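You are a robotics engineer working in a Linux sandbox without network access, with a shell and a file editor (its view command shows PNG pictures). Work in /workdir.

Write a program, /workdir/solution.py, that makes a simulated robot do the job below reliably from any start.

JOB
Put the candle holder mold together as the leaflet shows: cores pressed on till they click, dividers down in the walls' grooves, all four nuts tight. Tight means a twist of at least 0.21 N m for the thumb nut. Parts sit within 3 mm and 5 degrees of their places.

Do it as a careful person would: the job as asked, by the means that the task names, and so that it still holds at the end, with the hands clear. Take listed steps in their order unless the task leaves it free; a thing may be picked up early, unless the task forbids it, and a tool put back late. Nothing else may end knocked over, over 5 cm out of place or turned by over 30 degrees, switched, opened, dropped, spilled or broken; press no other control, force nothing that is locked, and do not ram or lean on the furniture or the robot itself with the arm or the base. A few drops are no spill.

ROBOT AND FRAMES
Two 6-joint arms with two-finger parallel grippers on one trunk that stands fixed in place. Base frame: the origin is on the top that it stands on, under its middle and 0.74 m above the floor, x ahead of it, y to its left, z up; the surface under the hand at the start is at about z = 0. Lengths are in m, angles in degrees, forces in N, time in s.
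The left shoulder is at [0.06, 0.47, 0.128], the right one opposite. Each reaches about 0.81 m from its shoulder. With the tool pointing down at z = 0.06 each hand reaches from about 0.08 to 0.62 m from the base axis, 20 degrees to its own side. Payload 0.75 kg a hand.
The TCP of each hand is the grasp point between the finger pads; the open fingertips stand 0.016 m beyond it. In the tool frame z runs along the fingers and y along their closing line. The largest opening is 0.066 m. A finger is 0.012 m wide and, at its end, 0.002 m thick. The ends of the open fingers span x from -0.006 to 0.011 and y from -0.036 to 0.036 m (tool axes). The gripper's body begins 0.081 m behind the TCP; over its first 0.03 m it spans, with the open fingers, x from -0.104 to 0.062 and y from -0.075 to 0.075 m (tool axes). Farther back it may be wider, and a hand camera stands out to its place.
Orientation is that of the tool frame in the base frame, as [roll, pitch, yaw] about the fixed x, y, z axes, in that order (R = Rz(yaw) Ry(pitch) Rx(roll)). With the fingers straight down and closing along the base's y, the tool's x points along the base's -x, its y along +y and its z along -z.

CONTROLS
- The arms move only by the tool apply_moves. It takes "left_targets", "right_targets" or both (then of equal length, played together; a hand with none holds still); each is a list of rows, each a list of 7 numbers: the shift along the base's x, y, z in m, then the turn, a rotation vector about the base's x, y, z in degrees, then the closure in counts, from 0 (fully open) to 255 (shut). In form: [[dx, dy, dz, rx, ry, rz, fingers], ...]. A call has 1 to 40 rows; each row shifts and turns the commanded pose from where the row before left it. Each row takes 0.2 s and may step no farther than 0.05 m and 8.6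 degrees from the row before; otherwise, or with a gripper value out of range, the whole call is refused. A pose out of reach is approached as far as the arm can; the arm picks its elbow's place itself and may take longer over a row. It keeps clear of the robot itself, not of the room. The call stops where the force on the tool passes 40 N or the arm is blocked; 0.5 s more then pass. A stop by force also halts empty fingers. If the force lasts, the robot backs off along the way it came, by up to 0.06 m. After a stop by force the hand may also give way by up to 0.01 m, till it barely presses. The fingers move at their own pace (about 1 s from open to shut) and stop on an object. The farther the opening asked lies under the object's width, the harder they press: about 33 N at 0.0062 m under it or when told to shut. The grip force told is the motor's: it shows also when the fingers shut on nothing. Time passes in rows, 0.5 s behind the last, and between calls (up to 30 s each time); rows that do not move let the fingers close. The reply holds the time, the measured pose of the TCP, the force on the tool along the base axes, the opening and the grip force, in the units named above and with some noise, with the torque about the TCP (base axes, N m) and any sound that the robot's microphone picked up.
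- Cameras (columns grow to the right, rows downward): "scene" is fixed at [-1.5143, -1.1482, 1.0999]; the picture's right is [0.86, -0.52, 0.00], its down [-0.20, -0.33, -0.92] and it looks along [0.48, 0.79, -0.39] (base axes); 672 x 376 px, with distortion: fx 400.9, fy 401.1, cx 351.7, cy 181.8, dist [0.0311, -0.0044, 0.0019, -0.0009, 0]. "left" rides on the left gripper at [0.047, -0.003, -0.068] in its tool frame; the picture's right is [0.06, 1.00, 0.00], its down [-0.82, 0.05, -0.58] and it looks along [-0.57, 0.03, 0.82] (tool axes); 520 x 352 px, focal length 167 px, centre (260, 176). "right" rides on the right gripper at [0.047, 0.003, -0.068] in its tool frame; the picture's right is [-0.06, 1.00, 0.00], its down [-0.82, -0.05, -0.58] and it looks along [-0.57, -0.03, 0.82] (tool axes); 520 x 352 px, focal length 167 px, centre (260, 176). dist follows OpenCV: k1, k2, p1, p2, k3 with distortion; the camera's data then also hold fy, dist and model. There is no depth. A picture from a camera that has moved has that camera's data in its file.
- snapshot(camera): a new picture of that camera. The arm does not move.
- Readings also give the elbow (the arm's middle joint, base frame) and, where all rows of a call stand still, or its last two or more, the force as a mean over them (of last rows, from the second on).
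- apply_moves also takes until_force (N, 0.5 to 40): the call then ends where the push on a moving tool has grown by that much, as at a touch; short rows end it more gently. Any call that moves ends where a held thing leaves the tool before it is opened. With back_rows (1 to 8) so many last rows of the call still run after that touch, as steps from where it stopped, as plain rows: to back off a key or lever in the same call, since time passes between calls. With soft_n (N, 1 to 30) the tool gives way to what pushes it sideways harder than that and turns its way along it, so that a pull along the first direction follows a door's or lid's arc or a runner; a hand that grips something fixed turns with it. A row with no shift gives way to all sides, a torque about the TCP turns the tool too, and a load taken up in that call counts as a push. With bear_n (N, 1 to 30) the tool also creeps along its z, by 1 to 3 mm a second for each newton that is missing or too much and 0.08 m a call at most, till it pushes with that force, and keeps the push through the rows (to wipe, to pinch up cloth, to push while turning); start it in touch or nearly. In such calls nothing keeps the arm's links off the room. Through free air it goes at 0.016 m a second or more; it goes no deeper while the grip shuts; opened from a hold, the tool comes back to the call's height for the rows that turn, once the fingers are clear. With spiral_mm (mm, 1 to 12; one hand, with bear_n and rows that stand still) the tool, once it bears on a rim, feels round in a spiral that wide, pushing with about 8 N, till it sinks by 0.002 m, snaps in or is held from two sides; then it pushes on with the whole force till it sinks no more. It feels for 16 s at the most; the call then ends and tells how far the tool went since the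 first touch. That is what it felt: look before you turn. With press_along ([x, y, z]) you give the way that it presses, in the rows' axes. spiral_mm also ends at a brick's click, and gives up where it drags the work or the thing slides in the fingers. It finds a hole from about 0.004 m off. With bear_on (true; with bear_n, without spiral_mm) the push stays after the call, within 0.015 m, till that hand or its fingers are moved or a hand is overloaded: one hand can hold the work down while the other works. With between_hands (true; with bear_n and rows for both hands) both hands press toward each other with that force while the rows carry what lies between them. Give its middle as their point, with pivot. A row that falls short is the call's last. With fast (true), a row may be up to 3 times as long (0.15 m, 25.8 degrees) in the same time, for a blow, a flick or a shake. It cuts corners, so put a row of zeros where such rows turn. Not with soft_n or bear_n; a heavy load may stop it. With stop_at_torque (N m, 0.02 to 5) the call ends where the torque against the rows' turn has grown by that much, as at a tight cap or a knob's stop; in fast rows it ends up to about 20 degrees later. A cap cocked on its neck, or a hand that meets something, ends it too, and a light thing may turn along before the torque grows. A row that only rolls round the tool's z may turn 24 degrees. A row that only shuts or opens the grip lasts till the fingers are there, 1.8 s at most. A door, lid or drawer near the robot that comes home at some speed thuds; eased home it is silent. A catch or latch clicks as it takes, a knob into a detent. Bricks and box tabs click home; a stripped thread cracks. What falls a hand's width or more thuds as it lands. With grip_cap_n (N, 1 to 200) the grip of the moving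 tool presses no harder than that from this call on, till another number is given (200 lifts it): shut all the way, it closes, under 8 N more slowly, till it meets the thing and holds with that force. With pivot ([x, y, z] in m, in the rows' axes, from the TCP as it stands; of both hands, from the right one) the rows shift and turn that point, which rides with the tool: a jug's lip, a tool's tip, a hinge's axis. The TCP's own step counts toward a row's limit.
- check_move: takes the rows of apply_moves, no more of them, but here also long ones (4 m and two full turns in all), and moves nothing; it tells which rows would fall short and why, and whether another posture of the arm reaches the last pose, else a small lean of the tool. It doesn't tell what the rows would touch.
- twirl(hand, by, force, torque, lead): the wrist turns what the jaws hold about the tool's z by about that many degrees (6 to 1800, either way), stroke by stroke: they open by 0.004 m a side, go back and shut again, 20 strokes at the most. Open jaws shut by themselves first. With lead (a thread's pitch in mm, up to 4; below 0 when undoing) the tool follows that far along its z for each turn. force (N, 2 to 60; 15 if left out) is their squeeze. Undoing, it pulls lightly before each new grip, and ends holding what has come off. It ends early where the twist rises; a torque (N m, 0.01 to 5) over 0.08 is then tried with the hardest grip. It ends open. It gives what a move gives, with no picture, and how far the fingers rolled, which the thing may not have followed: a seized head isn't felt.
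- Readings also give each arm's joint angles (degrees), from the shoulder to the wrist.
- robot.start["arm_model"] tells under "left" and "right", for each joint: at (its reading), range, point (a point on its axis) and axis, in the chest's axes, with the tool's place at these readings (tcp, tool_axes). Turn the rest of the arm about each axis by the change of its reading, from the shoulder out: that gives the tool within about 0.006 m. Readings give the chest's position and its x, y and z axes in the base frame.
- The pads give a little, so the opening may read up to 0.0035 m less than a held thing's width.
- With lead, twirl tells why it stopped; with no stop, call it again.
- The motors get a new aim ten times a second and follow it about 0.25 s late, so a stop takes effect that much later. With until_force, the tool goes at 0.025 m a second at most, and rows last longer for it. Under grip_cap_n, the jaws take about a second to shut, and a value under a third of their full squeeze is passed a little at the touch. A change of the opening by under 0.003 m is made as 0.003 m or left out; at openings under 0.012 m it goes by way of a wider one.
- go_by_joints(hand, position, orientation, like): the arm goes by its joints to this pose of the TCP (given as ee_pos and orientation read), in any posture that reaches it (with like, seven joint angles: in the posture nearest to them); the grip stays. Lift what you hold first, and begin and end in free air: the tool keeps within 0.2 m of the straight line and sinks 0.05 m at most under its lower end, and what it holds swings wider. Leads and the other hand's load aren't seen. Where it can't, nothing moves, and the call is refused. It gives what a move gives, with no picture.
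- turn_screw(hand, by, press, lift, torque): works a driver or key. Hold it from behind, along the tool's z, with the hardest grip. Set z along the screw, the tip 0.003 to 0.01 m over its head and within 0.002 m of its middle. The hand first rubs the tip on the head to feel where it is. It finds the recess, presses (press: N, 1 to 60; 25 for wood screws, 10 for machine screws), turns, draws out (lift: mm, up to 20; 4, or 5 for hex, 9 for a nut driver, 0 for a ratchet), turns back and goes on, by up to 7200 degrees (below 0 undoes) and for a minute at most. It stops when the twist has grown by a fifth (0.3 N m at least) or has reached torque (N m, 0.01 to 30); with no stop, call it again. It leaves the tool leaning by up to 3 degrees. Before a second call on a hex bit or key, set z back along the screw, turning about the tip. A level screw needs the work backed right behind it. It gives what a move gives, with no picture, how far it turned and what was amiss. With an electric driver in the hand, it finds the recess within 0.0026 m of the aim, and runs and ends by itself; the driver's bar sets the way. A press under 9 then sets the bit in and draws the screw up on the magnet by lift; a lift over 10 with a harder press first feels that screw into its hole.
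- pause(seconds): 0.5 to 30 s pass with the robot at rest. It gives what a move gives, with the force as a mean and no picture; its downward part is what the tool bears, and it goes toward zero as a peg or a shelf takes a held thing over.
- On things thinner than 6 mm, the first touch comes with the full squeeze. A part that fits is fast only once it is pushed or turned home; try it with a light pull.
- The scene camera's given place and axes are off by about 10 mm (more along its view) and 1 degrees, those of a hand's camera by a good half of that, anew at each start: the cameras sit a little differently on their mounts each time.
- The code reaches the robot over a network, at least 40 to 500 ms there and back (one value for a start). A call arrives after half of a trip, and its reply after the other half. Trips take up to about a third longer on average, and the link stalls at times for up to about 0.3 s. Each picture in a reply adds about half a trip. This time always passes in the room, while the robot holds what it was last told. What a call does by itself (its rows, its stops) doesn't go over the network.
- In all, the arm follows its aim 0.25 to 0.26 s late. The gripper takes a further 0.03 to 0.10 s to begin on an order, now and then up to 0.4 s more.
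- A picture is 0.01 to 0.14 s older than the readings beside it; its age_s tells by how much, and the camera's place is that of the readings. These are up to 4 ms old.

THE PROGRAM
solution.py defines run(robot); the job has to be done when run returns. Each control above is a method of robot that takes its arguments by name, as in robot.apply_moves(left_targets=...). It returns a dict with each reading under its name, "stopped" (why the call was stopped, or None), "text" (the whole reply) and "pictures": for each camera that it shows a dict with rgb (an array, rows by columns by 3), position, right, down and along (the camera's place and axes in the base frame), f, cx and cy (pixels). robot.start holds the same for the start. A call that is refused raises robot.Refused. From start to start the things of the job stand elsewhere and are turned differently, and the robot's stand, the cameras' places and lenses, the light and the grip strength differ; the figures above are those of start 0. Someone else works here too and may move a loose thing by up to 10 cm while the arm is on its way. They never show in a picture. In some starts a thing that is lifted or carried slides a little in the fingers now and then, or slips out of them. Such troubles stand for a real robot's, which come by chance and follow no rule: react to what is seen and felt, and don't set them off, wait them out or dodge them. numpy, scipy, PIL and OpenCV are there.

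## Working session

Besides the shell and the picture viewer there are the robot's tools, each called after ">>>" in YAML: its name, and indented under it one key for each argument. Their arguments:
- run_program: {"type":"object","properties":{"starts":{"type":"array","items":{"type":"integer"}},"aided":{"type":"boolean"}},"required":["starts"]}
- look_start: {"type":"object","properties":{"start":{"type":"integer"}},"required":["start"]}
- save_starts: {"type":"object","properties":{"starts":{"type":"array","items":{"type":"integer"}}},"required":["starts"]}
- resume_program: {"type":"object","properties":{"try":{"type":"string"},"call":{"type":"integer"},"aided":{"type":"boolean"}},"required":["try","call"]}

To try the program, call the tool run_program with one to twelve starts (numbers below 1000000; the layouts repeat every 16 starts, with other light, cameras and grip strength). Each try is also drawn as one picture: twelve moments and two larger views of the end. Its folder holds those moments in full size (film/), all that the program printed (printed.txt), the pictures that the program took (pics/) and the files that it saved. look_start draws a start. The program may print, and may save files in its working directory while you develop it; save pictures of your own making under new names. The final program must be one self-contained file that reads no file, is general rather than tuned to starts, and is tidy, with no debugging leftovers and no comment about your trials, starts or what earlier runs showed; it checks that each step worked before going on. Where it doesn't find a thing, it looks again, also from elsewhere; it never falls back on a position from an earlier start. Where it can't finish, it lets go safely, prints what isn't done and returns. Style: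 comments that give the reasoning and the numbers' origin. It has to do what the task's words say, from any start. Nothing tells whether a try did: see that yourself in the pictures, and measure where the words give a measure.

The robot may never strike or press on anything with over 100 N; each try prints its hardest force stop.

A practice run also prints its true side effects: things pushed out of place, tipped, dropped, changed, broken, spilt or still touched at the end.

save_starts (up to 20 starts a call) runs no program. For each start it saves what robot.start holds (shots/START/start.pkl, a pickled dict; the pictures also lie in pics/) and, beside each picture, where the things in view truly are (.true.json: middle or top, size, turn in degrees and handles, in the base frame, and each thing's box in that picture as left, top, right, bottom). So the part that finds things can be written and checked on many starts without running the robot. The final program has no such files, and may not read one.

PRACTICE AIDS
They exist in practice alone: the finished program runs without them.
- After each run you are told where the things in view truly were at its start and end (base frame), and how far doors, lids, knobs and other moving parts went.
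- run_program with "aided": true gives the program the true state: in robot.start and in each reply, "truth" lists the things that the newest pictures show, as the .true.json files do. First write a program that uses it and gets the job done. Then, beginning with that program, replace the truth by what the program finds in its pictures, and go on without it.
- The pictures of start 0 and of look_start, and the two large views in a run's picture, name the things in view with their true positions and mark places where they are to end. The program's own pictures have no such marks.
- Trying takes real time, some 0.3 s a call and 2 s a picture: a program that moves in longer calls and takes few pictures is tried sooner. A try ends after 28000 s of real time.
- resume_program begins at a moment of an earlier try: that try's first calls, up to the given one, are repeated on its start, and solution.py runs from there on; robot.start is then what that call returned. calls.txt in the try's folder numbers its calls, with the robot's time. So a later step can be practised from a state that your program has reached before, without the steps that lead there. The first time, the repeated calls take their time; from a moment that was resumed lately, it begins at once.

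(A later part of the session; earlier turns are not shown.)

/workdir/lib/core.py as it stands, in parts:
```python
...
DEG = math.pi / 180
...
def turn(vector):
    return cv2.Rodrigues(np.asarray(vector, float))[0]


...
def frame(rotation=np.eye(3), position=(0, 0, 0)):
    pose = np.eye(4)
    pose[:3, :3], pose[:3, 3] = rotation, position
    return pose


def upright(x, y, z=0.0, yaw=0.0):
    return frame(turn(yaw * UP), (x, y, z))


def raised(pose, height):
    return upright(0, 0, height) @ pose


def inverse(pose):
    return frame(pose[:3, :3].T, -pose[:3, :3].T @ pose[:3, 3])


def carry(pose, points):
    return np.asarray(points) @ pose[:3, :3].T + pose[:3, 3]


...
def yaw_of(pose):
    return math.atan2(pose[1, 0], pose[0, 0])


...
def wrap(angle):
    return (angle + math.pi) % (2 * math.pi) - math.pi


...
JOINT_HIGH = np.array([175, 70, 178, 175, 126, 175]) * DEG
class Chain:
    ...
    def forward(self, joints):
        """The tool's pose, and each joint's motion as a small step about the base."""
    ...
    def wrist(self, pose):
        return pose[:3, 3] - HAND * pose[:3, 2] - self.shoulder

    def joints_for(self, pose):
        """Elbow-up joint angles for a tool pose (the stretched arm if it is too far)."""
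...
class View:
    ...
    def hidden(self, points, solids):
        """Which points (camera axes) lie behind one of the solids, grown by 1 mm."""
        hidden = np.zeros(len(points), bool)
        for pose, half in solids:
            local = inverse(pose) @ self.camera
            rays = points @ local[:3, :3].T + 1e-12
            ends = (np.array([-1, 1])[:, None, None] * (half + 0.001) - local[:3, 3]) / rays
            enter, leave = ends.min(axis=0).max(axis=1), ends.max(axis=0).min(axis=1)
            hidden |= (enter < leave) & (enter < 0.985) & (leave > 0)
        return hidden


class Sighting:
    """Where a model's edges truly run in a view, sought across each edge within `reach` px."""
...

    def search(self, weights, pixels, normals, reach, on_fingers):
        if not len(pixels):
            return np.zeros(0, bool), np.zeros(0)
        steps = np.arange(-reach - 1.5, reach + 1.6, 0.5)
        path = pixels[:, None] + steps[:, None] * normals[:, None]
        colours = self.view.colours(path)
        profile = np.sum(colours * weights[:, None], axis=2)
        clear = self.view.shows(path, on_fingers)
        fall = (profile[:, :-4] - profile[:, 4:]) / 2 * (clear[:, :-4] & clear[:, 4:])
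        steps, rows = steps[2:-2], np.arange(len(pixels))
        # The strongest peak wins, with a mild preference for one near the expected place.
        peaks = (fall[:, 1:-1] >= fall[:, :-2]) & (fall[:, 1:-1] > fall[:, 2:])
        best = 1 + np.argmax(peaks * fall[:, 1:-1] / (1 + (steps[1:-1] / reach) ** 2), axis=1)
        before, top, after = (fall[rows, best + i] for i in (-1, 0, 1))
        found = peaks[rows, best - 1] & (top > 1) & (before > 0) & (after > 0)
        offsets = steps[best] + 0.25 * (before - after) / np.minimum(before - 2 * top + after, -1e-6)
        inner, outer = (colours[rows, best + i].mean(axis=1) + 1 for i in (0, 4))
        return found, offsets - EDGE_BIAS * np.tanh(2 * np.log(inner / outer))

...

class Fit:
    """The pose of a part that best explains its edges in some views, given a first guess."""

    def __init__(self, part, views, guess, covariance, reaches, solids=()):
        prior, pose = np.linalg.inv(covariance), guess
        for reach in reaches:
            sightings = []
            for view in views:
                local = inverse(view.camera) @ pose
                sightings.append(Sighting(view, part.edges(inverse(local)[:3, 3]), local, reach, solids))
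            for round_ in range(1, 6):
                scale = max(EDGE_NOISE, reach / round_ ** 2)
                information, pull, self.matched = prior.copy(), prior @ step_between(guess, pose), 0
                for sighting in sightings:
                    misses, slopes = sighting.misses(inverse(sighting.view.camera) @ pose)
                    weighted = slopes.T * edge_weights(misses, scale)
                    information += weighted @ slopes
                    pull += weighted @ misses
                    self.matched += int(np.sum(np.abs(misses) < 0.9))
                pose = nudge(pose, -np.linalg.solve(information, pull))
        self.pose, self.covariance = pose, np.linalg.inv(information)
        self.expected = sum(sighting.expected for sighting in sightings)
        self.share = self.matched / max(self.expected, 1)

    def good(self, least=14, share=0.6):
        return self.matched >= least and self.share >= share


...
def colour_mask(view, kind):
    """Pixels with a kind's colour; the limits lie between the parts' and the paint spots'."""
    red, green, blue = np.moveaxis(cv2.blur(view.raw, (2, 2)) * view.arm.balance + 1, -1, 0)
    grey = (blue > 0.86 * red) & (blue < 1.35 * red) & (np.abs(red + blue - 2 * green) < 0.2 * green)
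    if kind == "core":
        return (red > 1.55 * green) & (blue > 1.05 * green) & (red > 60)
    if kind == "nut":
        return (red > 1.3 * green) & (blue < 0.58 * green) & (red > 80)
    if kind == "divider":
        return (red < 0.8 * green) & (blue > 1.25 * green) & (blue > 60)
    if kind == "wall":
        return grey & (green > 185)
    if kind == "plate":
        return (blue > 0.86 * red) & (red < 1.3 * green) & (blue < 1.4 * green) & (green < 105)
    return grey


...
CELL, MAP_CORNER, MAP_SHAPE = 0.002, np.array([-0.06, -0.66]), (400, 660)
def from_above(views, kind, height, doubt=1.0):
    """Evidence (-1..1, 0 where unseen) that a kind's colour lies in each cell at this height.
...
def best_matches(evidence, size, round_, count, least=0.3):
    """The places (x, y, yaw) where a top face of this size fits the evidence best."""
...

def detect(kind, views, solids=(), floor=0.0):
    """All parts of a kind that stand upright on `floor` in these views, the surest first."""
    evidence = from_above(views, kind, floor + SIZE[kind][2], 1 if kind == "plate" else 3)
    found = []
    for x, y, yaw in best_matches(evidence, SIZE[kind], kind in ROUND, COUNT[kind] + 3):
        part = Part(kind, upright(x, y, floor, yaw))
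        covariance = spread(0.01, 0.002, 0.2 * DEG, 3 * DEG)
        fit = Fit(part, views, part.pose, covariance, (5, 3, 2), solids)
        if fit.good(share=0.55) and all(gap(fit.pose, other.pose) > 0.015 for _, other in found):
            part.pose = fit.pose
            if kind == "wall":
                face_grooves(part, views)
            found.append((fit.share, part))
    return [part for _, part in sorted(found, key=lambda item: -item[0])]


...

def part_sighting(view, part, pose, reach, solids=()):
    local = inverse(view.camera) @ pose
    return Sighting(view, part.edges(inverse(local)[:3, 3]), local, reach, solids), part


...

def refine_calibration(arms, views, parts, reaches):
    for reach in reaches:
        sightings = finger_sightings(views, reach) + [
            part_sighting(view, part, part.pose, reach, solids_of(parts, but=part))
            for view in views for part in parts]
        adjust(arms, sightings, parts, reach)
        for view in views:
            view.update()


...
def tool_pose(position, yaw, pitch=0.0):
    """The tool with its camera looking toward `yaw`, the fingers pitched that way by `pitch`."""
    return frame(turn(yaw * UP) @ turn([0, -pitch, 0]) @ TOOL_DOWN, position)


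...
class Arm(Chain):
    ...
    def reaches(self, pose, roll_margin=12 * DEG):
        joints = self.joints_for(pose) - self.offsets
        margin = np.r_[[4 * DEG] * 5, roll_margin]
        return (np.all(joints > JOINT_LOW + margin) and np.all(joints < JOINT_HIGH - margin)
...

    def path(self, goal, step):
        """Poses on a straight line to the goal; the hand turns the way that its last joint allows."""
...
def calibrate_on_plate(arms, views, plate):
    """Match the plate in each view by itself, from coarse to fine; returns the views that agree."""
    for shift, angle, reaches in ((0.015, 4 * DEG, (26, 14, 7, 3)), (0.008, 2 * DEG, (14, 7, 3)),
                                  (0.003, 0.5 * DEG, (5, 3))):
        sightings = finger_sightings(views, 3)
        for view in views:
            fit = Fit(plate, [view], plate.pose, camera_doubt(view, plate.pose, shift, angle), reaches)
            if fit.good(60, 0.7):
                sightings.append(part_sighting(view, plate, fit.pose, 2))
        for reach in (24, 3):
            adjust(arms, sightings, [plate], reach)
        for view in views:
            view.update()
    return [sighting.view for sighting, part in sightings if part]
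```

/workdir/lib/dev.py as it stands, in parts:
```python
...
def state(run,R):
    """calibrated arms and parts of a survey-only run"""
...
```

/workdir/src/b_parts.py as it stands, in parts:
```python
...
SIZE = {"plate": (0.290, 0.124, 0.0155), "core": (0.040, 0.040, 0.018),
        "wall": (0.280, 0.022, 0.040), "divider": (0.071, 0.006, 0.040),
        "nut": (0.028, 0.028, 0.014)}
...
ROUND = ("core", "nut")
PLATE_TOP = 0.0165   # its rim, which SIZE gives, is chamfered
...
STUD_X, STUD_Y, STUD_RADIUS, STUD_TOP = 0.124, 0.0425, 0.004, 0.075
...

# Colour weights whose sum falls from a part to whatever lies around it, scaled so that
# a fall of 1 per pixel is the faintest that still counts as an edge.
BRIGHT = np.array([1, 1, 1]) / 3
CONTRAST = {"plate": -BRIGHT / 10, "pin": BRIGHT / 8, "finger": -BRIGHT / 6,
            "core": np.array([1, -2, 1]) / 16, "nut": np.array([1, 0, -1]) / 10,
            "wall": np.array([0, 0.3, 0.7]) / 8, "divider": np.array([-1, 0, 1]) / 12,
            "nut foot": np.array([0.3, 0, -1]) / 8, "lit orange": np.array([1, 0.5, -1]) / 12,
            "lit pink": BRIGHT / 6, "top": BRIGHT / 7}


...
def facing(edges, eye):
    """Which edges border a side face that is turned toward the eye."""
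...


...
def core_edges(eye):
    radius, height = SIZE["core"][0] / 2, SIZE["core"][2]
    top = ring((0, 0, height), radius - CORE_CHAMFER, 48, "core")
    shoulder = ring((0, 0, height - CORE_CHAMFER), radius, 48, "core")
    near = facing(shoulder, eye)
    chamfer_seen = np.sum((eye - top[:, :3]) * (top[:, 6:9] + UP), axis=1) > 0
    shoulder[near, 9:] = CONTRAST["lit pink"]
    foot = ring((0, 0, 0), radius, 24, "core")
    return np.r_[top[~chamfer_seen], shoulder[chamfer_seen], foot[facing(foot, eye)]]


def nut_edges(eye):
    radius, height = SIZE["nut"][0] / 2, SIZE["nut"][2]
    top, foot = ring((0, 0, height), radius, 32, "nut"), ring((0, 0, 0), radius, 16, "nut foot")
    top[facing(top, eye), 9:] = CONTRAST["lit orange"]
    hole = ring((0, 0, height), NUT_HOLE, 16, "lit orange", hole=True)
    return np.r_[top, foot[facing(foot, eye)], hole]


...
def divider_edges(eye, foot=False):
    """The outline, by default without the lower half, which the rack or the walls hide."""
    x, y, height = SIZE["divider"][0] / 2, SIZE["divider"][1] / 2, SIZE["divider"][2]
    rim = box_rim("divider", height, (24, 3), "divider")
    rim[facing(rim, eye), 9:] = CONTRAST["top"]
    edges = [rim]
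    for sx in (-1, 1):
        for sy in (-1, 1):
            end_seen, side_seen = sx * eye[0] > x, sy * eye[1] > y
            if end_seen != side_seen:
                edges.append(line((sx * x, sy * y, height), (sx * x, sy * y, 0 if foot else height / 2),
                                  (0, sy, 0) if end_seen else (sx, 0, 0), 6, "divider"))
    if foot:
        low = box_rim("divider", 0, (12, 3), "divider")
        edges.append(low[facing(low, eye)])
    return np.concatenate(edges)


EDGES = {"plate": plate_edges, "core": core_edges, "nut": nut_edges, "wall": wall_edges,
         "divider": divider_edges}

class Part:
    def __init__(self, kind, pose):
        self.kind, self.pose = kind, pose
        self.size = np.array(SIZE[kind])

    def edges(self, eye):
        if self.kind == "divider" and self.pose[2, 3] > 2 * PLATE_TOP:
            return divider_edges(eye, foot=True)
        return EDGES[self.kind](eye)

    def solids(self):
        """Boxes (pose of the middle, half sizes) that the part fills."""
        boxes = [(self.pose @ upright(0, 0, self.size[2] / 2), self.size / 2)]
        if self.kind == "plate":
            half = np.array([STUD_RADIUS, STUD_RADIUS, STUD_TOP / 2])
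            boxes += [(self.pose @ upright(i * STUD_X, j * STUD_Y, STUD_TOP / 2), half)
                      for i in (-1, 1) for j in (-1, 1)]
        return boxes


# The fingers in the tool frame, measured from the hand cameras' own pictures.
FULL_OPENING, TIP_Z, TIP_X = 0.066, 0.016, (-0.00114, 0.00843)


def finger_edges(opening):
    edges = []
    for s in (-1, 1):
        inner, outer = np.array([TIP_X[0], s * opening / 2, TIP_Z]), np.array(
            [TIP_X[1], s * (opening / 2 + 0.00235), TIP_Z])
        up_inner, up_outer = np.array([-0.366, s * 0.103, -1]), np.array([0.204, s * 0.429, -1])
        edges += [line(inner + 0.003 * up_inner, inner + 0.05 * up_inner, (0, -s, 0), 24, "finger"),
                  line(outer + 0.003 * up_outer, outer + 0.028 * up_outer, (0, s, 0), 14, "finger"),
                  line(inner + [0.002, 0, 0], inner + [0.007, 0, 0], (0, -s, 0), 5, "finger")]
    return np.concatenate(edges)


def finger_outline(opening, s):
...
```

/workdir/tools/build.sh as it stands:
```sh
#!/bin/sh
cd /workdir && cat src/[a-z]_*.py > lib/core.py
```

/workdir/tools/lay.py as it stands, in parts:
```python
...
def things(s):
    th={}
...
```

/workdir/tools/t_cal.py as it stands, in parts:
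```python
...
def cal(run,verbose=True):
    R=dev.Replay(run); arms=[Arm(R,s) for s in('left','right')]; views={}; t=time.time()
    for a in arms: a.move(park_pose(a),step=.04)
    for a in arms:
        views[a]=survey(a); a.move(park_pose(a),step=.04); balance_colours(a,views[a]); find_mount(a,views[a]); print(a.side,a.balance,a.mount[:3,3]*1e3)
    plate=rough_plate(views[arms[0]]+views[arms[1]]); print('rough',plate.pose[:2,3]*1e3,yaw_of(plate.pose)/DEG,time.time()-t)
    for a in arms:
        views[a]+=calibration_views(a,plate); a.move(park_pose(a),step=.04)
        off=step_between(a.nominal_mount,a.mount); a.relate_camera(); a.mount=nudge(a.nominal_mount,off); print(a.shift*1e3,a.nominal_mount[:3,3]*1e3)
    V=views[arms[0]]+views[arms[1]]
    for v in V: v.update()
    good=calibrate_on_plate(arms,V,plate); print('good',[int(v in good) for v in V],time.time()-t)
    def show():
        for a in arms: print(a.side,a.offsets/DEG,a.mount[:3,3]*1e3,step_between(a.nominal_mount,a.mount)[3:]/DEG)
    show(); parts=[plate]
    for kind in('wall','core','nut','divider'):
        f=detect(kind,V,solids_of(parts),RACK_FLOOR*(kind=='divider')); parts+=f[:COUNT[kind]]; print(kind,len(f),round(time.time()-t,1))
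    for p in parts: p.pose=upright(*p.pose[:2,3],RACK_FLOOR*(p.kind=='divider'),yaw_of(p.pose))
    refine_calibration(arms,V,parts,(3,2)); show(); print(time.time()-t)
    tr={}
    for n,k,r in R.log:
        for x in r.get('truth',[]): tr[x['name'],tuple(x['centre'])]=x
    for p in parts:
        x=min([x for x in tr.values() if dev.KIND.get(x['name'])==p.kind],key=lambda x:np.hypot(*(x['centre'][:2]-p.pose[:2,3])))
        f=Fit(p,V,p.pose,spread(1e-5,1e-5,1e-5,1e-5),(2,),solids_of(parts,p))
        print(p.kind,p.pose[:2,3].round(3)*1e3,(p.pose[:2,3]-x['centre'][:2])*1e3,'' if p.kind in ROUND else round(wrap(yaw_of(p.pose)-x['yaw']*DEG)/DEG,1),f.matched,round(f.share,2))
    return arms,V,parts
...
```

View /workdir/tmp/a.png

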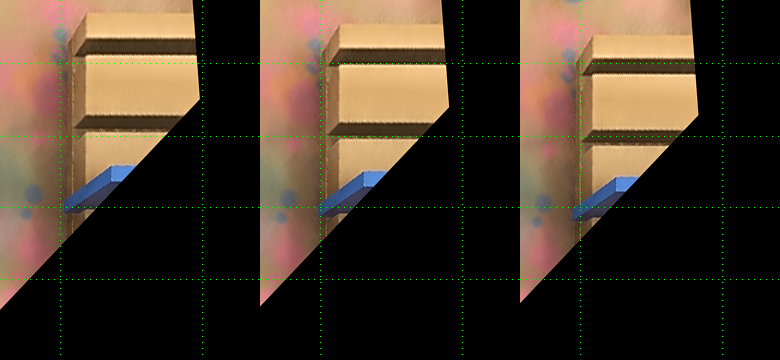

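```bash
cd /workdir; python - <<'E'
import re
p='src/b_parts.py'; s=open(p).read()
s=s.replace('''# Colour weights whose sum falls from a part to whatever lies around it, scaled so that
# a fall of 1 per pixel is the faintest that still counts as an edge.
BRIGHT = np.array([1, 1, 1]) / 3
CONTRAST = {"plate": -BRIGHT / 10, "pin": BRIGHT / 8, "finger": -BRIGHT / 6,
            "core": np.array([1, -2, 1]) / 16, "nut": np.array([1, 0, -1]) / 10,
            "wall": np.array([0, 0.3, 0.7]) / 8, "divider": np.array([-1, 0, 1]) / 12,
            "nut foot": np.array([0.3, 0, -1]) / 8, "lit orange": np.array([1, 0.5, -1]) / 12,
            "lit pink": BRIGHT / 6, "top": BRIGHT / 7}
''','''# Colour weights whose sum falls from a part to whatever lies around it, scaled so that
# a fall of 1 per pixel is the faintest that still counts as an edge.  A fourth number of 1
# marks a crease between two faces, of which the hand's shadow can make either the darker.
CONTRAST = {"plate": np.array([-1, -1, -1, 0]) / 30, "pin": np.array([1, 1, 1, 0]) / 24,
            "finger": np.array([-1, -1, -1, 0]) / 18, "core": np.array([1, -2, 1, 0]) / 16,
            "nut": np.array([1, 0, -1, 0]) / 10, "wall": np.array([0, 0.3, 0.7, 0]) / 8,
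            "divider": np.array([-1, 0, 1, 0]) / 12, "nut foot": np.array([0.3, 0, -1, 0]) / 8,
            "nut hole": np.array([1, 0.5, -1, 0]) / 12, "crease": np.array([1, 1, 1, 18]) / 18}
''')
s=s.replace('CONTRAST["lit pink"]','CONTRAST["crease"]').replace('top[facing(top, eye), 9:] = CONTRAST["lit orange"]','top[facing(top, eye), 9:] = CONTRAST["crease"]').replace('16, "lit orange"','16, "nut hole"').replace('CONTRAST["top"]','CONTRAST["crease"]')
s=s.replace('(24, 3), "divider")','(24, 5), "divider")').replace('(12, 3), "divider")','(12, 5), "divider")')
a=s.index('class Part:'); b=s.index('# The fingers in the tool frame')
s=s[:a]+'''class Part:
    """A part on the table.  The plate has the fitted parts as riders, each with its seat."""

    def __init__(self, kind, pose):
        self.kind, self.pose, self.size = kind, pose, np.array(SIZE[kind])
        self.floor = pose[2, 3]   # the height of what it stands on
        self.seat, self.riders = np.eye(4), []

    def put(self, pose):
        self.pose = pose
        for rider in self.riders:
            rider.pose = pose @ rider.seat

    def level_pose(self):
        return upright(*self.pose[:2, 3], self.floor, yaw_of(self.pose))

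    def edges(self, eye):
        if self.kind == "divider" and self.pose[2, 3] > 2 * PLATE_TOP:
            return divider_edges(eye, foot=True)
        return EDGES[self.kind](eye)

    def solids(self):
        """What the part fills: the pose of the middle, the half sizes, and whether it is round."""
        solids = [(self.pose @ upright(0, 0, self.size[2] / 2), self.size / 2, self.kind in ROUND)]
        if self.kind == "plate":
            half = np.array([STUD_RADIUS, STUD_RADIUS, STUD_TOP / 2])
            solids += [(self.pose @ upright(i * STUD_X, j * STUD_Y, STUD_TOP / 2), half, True)
                       for i in (-1, 1) for j in (-1, 1)]
        return solids


def solids_of(parts, but=None):
    return [solid for part in parts if part is not but for solid in part.solids()]


'''+s[b:]
open(p,'w').write(s)

p='src/c_vision.py'; s=open(p).read()
s=s.replace('for pose, half in solids:','for pose, half, _ in solids:')
s=s.replace('''    def search(self, weights, pixels, normals, reach, on_fingers):''','''    def search(self, contrast, pixels, normals, reach, on_fingers):''')
s=s.replace('''np.sum(colours * weights[:, None], axis=2)''','''np.sum(colours * contrast[:, None, :3], axis=2)''')
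s=s.replace('''        steps, rows = steps[2:-2]''','''        fall = np.where(contrast[:, 3:] > 0, np.abs(fall), fall)
        steps, rows = steps[2:-2]''')
a=s.index('class Fit:'); b=s.index('            for round_ in range(1, 6):\n                scale')
s=s[:a]+'''def sight(view, part, pose, reach, around=(), member=None):
    """The edges of a part at this pose, or of one of its riders, in the part's own frame."""
    local = inverse(view.camera) @ pose
    seat = member.seat if member in part.riders else np.eye(4)
    edges = (member or part).edges(inverse(local @ seat)[:3, 3])
    edges[:, :9] = (edges[:, :9].reshape(-1, 3) @ seat[:3, :3].T).reshape(-1, 9)
    edges[:, :3] += seat[:3, 3]
    return Sighting(view, edges, local, reach, solids_of(around, but=member or part))


class Fit:
    """The pose of a part that best explains its edges in some views, given a first guess.

    The parts `around` may hide it; `members` are those of it and its riders that count."""

    def __init__(self, part, views, guess, covariance, reaches, around=(), members=None):
        prior, pose = np.linalg.inv(covariance), guess
        for reach in reaches:
            sightings = [sight(view, part, pose, reach, around, member)
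                         for view in views for member in members or [part]]
'''+s[b:]
s=s.replace('''    if kind == "core":
        return (red > 1.55''','''    if kind in ROUND:
        red = np.where(view.raw[..., 0] > 248, 1.25 * red, red)   # their lit tops overexpose
    if kind == "core":
        return (red > 1.55''').replace('(blue < 0.58 * green)','(blue < 0.63 * green)')
s=s.replace('def detect(kind, views, solids=(), floor=0.0):','def detect(kind, views, around=(), floor=0.0):').replace('(5, 3, 2), solids)','(5, 3, 2), around)')
a=s.index('def part_sighting'); b=s.index('def refine_calibration')
s=s[:a]+s[b:]
s=s.replace('''            part_sighting(view, part, part.pose, reach, solids_of(parts, but=part))
            for view in views for part in parts]''','''            (sight(view, part, part.pose, reach, parts), part) for view in views for part in parts]''')
open(p,'w').write(s)

p='src/e_survey.py'; s=open(p).read()
s=s.replace('sightings.append(part_sighting(view, plate, fit.pose, 2))','sightings.append((sight(view, plate, fit.pose, 2), plate))')
s+='''

def find_leaflet(views):
    """The leaflet's easel as a solid.  Seen from above, its foot is where the white paper begins."""
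    width, slope, height, depth = 0.42, 20 * DEG, 0.29, 0.08   # an A3 sheet, leaning back
    evidence = from_above(views, "paper", 0.005)
    evidence[:int((0.44 - MAP_CORNER[0]) / CELL)] = -1   # nearer than that lie the plate and the walls
    strip = 0.03
    return [(upright(x, y, 0, wrap(2 * yaw - math.pi) / 2) @ upright(-strip / 2, 0)
             @ frame(turn([0, slope, 0])) @ upright(depth / 2, 0, height / 2),
             np.array([depth, width, height]) / 2, False)
            for x, y, yaw in best_matches(evidence, (width, strip), False, 1, 0.2)]
'''
open(p,'w').write(s)
E
cat > src/f_plan.py <<'E'


# ------------------------------------------------------------------------ planning

def lattice(*spans):
    """Points at most 0.03 apart that fill a box."""
    axes = [np.linspace(low, high, math.ceil((high - low) / 0.03) + 1) for low, high in spans]
    return np.stack(np.meshgrid(*axes), -1).reshape(-1, 3)


# The hand behind the fingers, in the tool frame: rail, camera, motor box and wrist.
HAND_BODY = np.concatenate([lattice((-0.03, 0.03), (-0.08, 0.08), (-0.115, -0.07)),
                            lattice((0.03, 0.065), (-0.015, 0.015), (-0.095, -0.065)),
                            lattice((-0.12, -0.04), (-0.033, 0.033), (-0.15, -0.095)),
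                            lattice((-0.04, 0.04), (-0.04, 0.04), (-0.22, -0.16))])
# The table, then the robot itself: the mast's foot, joint and column, and the arms' bases.
FIXTURES = [(upright(0.3, 0, -0.058), np.array([1, 1, 0.05]), False),
            (upright(0, 0, 0.02), np.array([0.056, 0.056, 0.025]), True),
            (upright(0, 0, 0.08), np.array([0.044, 0.044, 0.035]), True),
            (frame(turn([0, -12 * DEG, 0]), (-0.04, 0, 0.3)), np.array([0.022, 0.022, 0.2]), True),
            (upright(0.06, 0.47, 0.09), np.array([0.065, 0.065, 0.09]), True),
            (upright(0.06, -0.47, 0.09), np.array([0.065, 0.065, 0.09]), True)]
TRAVEL_HEIGHT = STUD_TOP + 0.022   # of the lowest point of the hand and its load

PAD = np.array([0.002, 0, 0.011])   # where the finger pads press, in the tool frame
# The pads' height on each part: the fingertips then clear the table, the rack and the cores.
PAD_HEIGHT = {"core": 0.009, "nut": 0.008, "wall": 0.025, "divider": 0.027}
APPROACH_OPENING = {"core": 0.060, "nut": 0.046, "wall": 0.040, "divider": 0.022}
LEANS = np.array([0, -10, 10, -18, 18, -25, 25, -32, 32]) * DEG
# The turns about the vertical after which a part is the same as before.
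SPINS = {"core": np.arange(24) * 15 * DEG, "nut": np.arange(24) * 15 * DEG,
         "wall": [0.0], "divider": [0.0, math.pi]}


def hand_points(opening):
    fingers = [(x, s * y, TIP_Z - h) for h in (0, 0.008, 0.016, 0.028, 0.042, 0.06) for s in (-1, 1)
               for x in np.linspace(-0.004 - 0.33 * h, 0.010 + 0.2 * h, 3)
               for y in (opening / 2, opening / 2 + 0.003 + 0.43 * h)]
    return np.r_[fingers, HAND_BODY]


def part_points(part):
    x, y, z = part.size
    return lattice((-x / 2, x / 2), (-y / 2, y / 2), (0, z))


def aloft(pose, points):
    """The pose raised until these points of it pass over everything on the table."""
    return raised(pose, max(0.0, TRAVEL_HEIGHT - carry(pose, points)[:, 2].min()))


def grip_pose(kind, flip, lean):
    """The tool in a part's frame.  It can lean only about the line on which the fingers close."""
    pad = PAD * [kind != "nut", 1, 1]   # a nut lies on the wrist's axis
    return tool_pose((0, 0, PAD_HEIGHT[kind] + 0.003 * abs(math.sin(lean))), flip, lean) @ upright(*-pad)


class Obstacles:
    def __init__(self, solids):
        self.into = np.array([inverse(pose)[:3] for pose, _, _ in solids])
        self.half = np.array([half for _, half, _ in solids])[:, :, None]
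        self.round = np.array([round_ for _, _, round_ in solids])

    def gaps(self, points):
        """The distance from each solid to the nearest of the points."""
        local = np.abs(self.into[:, :, :3] @ points.T + self.into[:, :, 3:])
        local[self.round, 0] = np.hypot(local[self.round, 0], local[self.round, 1])
        local[self.round, 1] = 0
        return np.sqrt(np.sum(np.maximum(local - self.half, 0) ** 2, axis=1).min(axis=1))

    def crowding(self, points, margin=0.014):
        """0 where all is farther off than the margin, and 1 for each solid that is touched."""
        return np.sum(np.maximum(1 - self.gaps(points) / margin, 0) ** 2)


def stance_cost(arm, tool, hand, load, obstacles):
    """How awkward a tool pose is: stretched, folded, twisted or hemmed in.  Infinite if impossible."""
    high = aloft(tool, load)
    if not (arm.reaches(high) and arm.reaches(tool)):
        return math.inf
    points = carry(tool, hand)
    if obstacles.gaps(points).min() < 0.002:
        return math.inf
    reach, roll = np.linalg.norm(arm.wrist(high)), abs(arm.joints_for(tool)[5])
    return ((max(reach - 0.55, 0) / 0.05) ** 2 + (max(0.24 - reach, 0) / 0.08) ** 2
            + 0.2 * (roll / JOINT_HIGH[5]) ** 2 + 4 * obstacles.crowding(points))


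def stances(arms, part, pose, obstacles, leans=LEANS, spins=None):
    """For each arm and grip, the least cost of holding the part at this pose, and the spin for it."""
    table, hand = {}, hand_points(APPROACH_OPENING[part.kind])
    for flip in (0.0, math.pi) if part.kind == "wall" else (0.0,):
        for lean in leans:
            grip = grip_pose(part.kind, flip, lean)
            load = carry(inverse(grip), part_points(part))
            # Leaning forward lowers the camera, which then judges places less well.
            strain = (lean / (20 * DEG)) ** 2 * (0.6 if lean > 0 else 0.3)
            for arm in arms:
                cost, spin = min(
                    (stance_cost(arm, pose @ upright(0, 0, 0, spin) @ grip, hand, load, obstacles), spin)
                    for spin in (SPINS[part.kind] if spins is None else spins))
                if cost < math.inf:
                    table[arm, flip, lean] = cost + strain, spin
    return table


class Transfer:
    """The cheapest way for one hand to take a part from one table of stances to another."""

    def __init__(self, part, source, target, place):
        self.part, self.cost = part, math.inf
        for key in source:
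            if key in target and source[key][0] + target[key][0] < self.cost:
                self.cost, self.arm = source[key][0] + target[key][0], key[0]
                self.grip, self.spin = grip_pose(part.kind, *key[1:]), source[key][1]
                self.place = place @ upright(0, 0, 0, target[key][1])


def free_spots(part, obstacles):
    """Poses on the bare table between the arms where the part could stand for a while."""
    yaws = [0.0] if part.kind in ROUND else np.arange(4) * 45 * DEG
    spots = [upright(x, y, 0, yaw) for x in np.arange(0.12, 0.45, 0.035)
             for y in np.arange(-0.28, 0.29, 0.035) for yaw in yaws]
    return [spot for spot in spots if obstacles.gaps(carry(spot, part_points(part)))[1:].min() > 0.018]


def route(arm, goal, points, obstacles):
    """Way points to a goal: up, across and down; by way of the open middle if turning needs room."""
    start, end = aloft(arm.tool, points), aloft(goal, points)
    ways = [[start, end]]
    for x, y in ((0.27, 0.12), (0.27, 0.22), (0.27, 0.33), (0.2, 0.25)):
        hubs = [frame(pose[:3, :3], (x, -y * arm.sense, pose[2, 3])) for pose in (start, end)]
        if all(arm.reaches(hub, 0) for hub in hubs):
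            ways.append([start, *hubs, end])

    def cost(way):
        track = arm.track(way, 0.03)[len(arm.track(way[:1], 0.03)):]
        return sum(0.002 + obstacles.crowding(carry(arm.forward(joints + arm.offsets)[0], points), 0.02)
                   for joints in track)
    return min(ways, key=cost) + [goal]
E
sh tools/build.sh; sed -i 's/solids_of(parts),RACK/parts,RACK/; s/(2,),solids_of(parts,p))/(2,),parts)/' tools/t_cal.py; rm tmp/015_*.pkl tmp/008_*.pkl
cat > tools/t_leaf.py <<'E'
import sys; sys.path.insert(0,'/workdir/lib'); sys.path.insert(0,'/workdir/tools')
import dev,lay
from core import *
for r in sys.argv[1:]:
    arms,V,parts=dev.state(r,None); s=int(r.split('start')[1])
    L=find_leaflet(V); t=[t for t in lay.things(s) if t['name']=='leaflet']
    f=[carry(p,(-h[0],0,-h[2])).round(3).tolist()+[round(yaw_of(p)/DEG)] for p,h,_ in L]
    print(s,len(parts),f,[(round(x['centre'][0]-.0965,3),x['centre'][1],x['yaw']+90) for x in t],flush=True)
E
export OMP_NUM_THREADS=1; (python tools/t_leaf.py 015_start{0,1,2,3,4,5} 008_start8 & python tools/t_leaf.py 015_start{6,7,9,10,11,15} 008_start13; wait)
```

```text
6 14 [[0.527, -0.037, 0.0, 3]] [(0.524, -0.038, 2.0)]
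0 14 [[0.709, -0.348, 0.0, 0]] []
1 14 [[0.495, -0.072, 0.0, 0]] []
7 14 [[0.541, -0.014, 0.0, 0]] []
9 14 [[0.493, 0.03, 0.0, 0]] [(0.487, 0.03, 0.0)]
2 14 [[0.487, -0.008, 0.0, 0]] [(0.479, -0.004, 0.0)]
10 14 [[0.489, 0.036, 0.0, 0]] [(0.487, 0.03, 0.0)]
3 14 [[0.515, -0.044, 0.0, 6]] []
11 14 [[0.491, 0.08, 0.0, 0]] [(0.493, 0.073, 0.0)]
4 14 [[0.553, 0.036, 0.0, 0]] [(0.543, 0.028, -2.0)]
5 14 [[0.541, -0.054, 0.0, 0]] [(0.541, -0.059, -1.0)]
15 14 [[0.711, -0.282, 0.0, 0]] [(0.518, 0.082, 0.0)]
8 14 [[0.475, -0.015, 0.0, -3]] [(0.472, -0.021, -4.0)]
13 14 [[0.541, -0.018, 0.0, 0]] [(0.537, -0.02, 0.0)]
```

```bash
cd /workdir; python - <<'E'
p='src/e_survey.py'; s=open(p).read()
s=s.replace('''    evidence[:int((0.44 - MAP_CORNER[0]) / CELL)] = -1   # nearer than that lie the plate and the walls
''','''    x = np.arange(MAP_SHAPE[0]) * CELL + MAP_CORNER[0]
    evidence[(x < 0.44) | (x > 0.68)] = -1   # the parts lie nearer, the grey floor farther
''')
open(p,'w').write(s)
E
sh tools/build.sh; export OMP_NUM_THREADS=1; python tools/t_leaf.py 015_start{0,15,1,3,7,4} 008_start8
```

```text
0 14 [[0.541, -0.022, 0.0, 0]] []
15 14 [[0.519, 0.082, 0.0, 0]] [(0.518, 0.082, 0.0)]
1 14 [[0.651, 0.388, 0.0, 0]] []
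3 14 [[0.515, -0.044, 0.0, 6]] []
7 14 [[0.541, -0.014, 0.0, 0]] []
4 14 [[0.553, 0.036, 0.0, 0]] [(0.543, 0.028, -2.0)]
8 14 [[0.651, -0.282, 0.0, 0]] [(0.472, -0.021, -4.0)]
```

```bash
cd /workdir; python - <<'E'
p='src/e_survey.py'; s=open(p).read()
s=s.replace('''    x = np.arange(MAP_SHAPE[0]) * CELL + MAP_CORNER[0]
    evidence[(x < 0.44) | (x > 0.68)] = -1   # the parts lie nearer, the grey floor farther
''','''    evidence[:int((0.44 - MAP_CORNER[0]) / CELL)] = -1   # the grey plate and walls lie nearer
''')
s=s.replace('''best_matches(evidence, (width, strip), False, 1, 0.2)]''','''best_matches(evidence, (width, strip), False, 5, 0.2)
            if x < 0.63 and abs(y) < 0.2 and abs(yaw - math.pi / 2) < 25 * DEG][:1]''')
open(p,'w').write(s)
E
sh tools/build.sh; export OMP_NUM_THREADS=1; (python tools/t_leaf.py 015_start{0,1,2,3,4,5} 008_start8 & python tools/t_leaf.py 015_start{6,7,9,10,11,15} 008_start13; wait)
```

```text
0 14 [[0.541, -0.022, 0.0, 0]] []
6 14 [[0.527, -0.037, 0.0, 3]] [(0.524, -0.038, 2.0)]
1 14 [[0.495, -0.072, 0.0, 0]] []
7 14 [[0.541, -0.014, 0.0, 0]] []
2 14 [[0.487, -0.008, 0.0, 0]] [(0.479, -0.004, 0.0)]
9 14 [[0.493, 0.03, 0.0, 0]] [(0.487, 0.03, 0.0)]
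3 14 [[0.515, -0.044, 0.0, 6]] []
10 14 [[0.489, 0.036, 0.0, 0]] [(0.487, 0.03, 0.0)]
4 14 [[0.553, 0.036, 0.0, 0]] [(0.543, 0.028, -2.0)]
11 14 [[0.491, 0.08, 0.0, 0]] [(0.493, 0.073, 0.0)]
5 14 [[0.541, -0.054, 0.0, 0]] [(0.541, -0.059, -1.0)]
15 14 [[0.519, 0.082, 0.0, 0]] [(0.518, 0.082, 0.0)]
8 14 [[0.475, -0.015, 0.0, -3]] [(0.472, -0.021, -4.0)]
13 14 [[0.541, -0.018, 0.0, 0]] [(0.537, -0.02, 0.0)]
```

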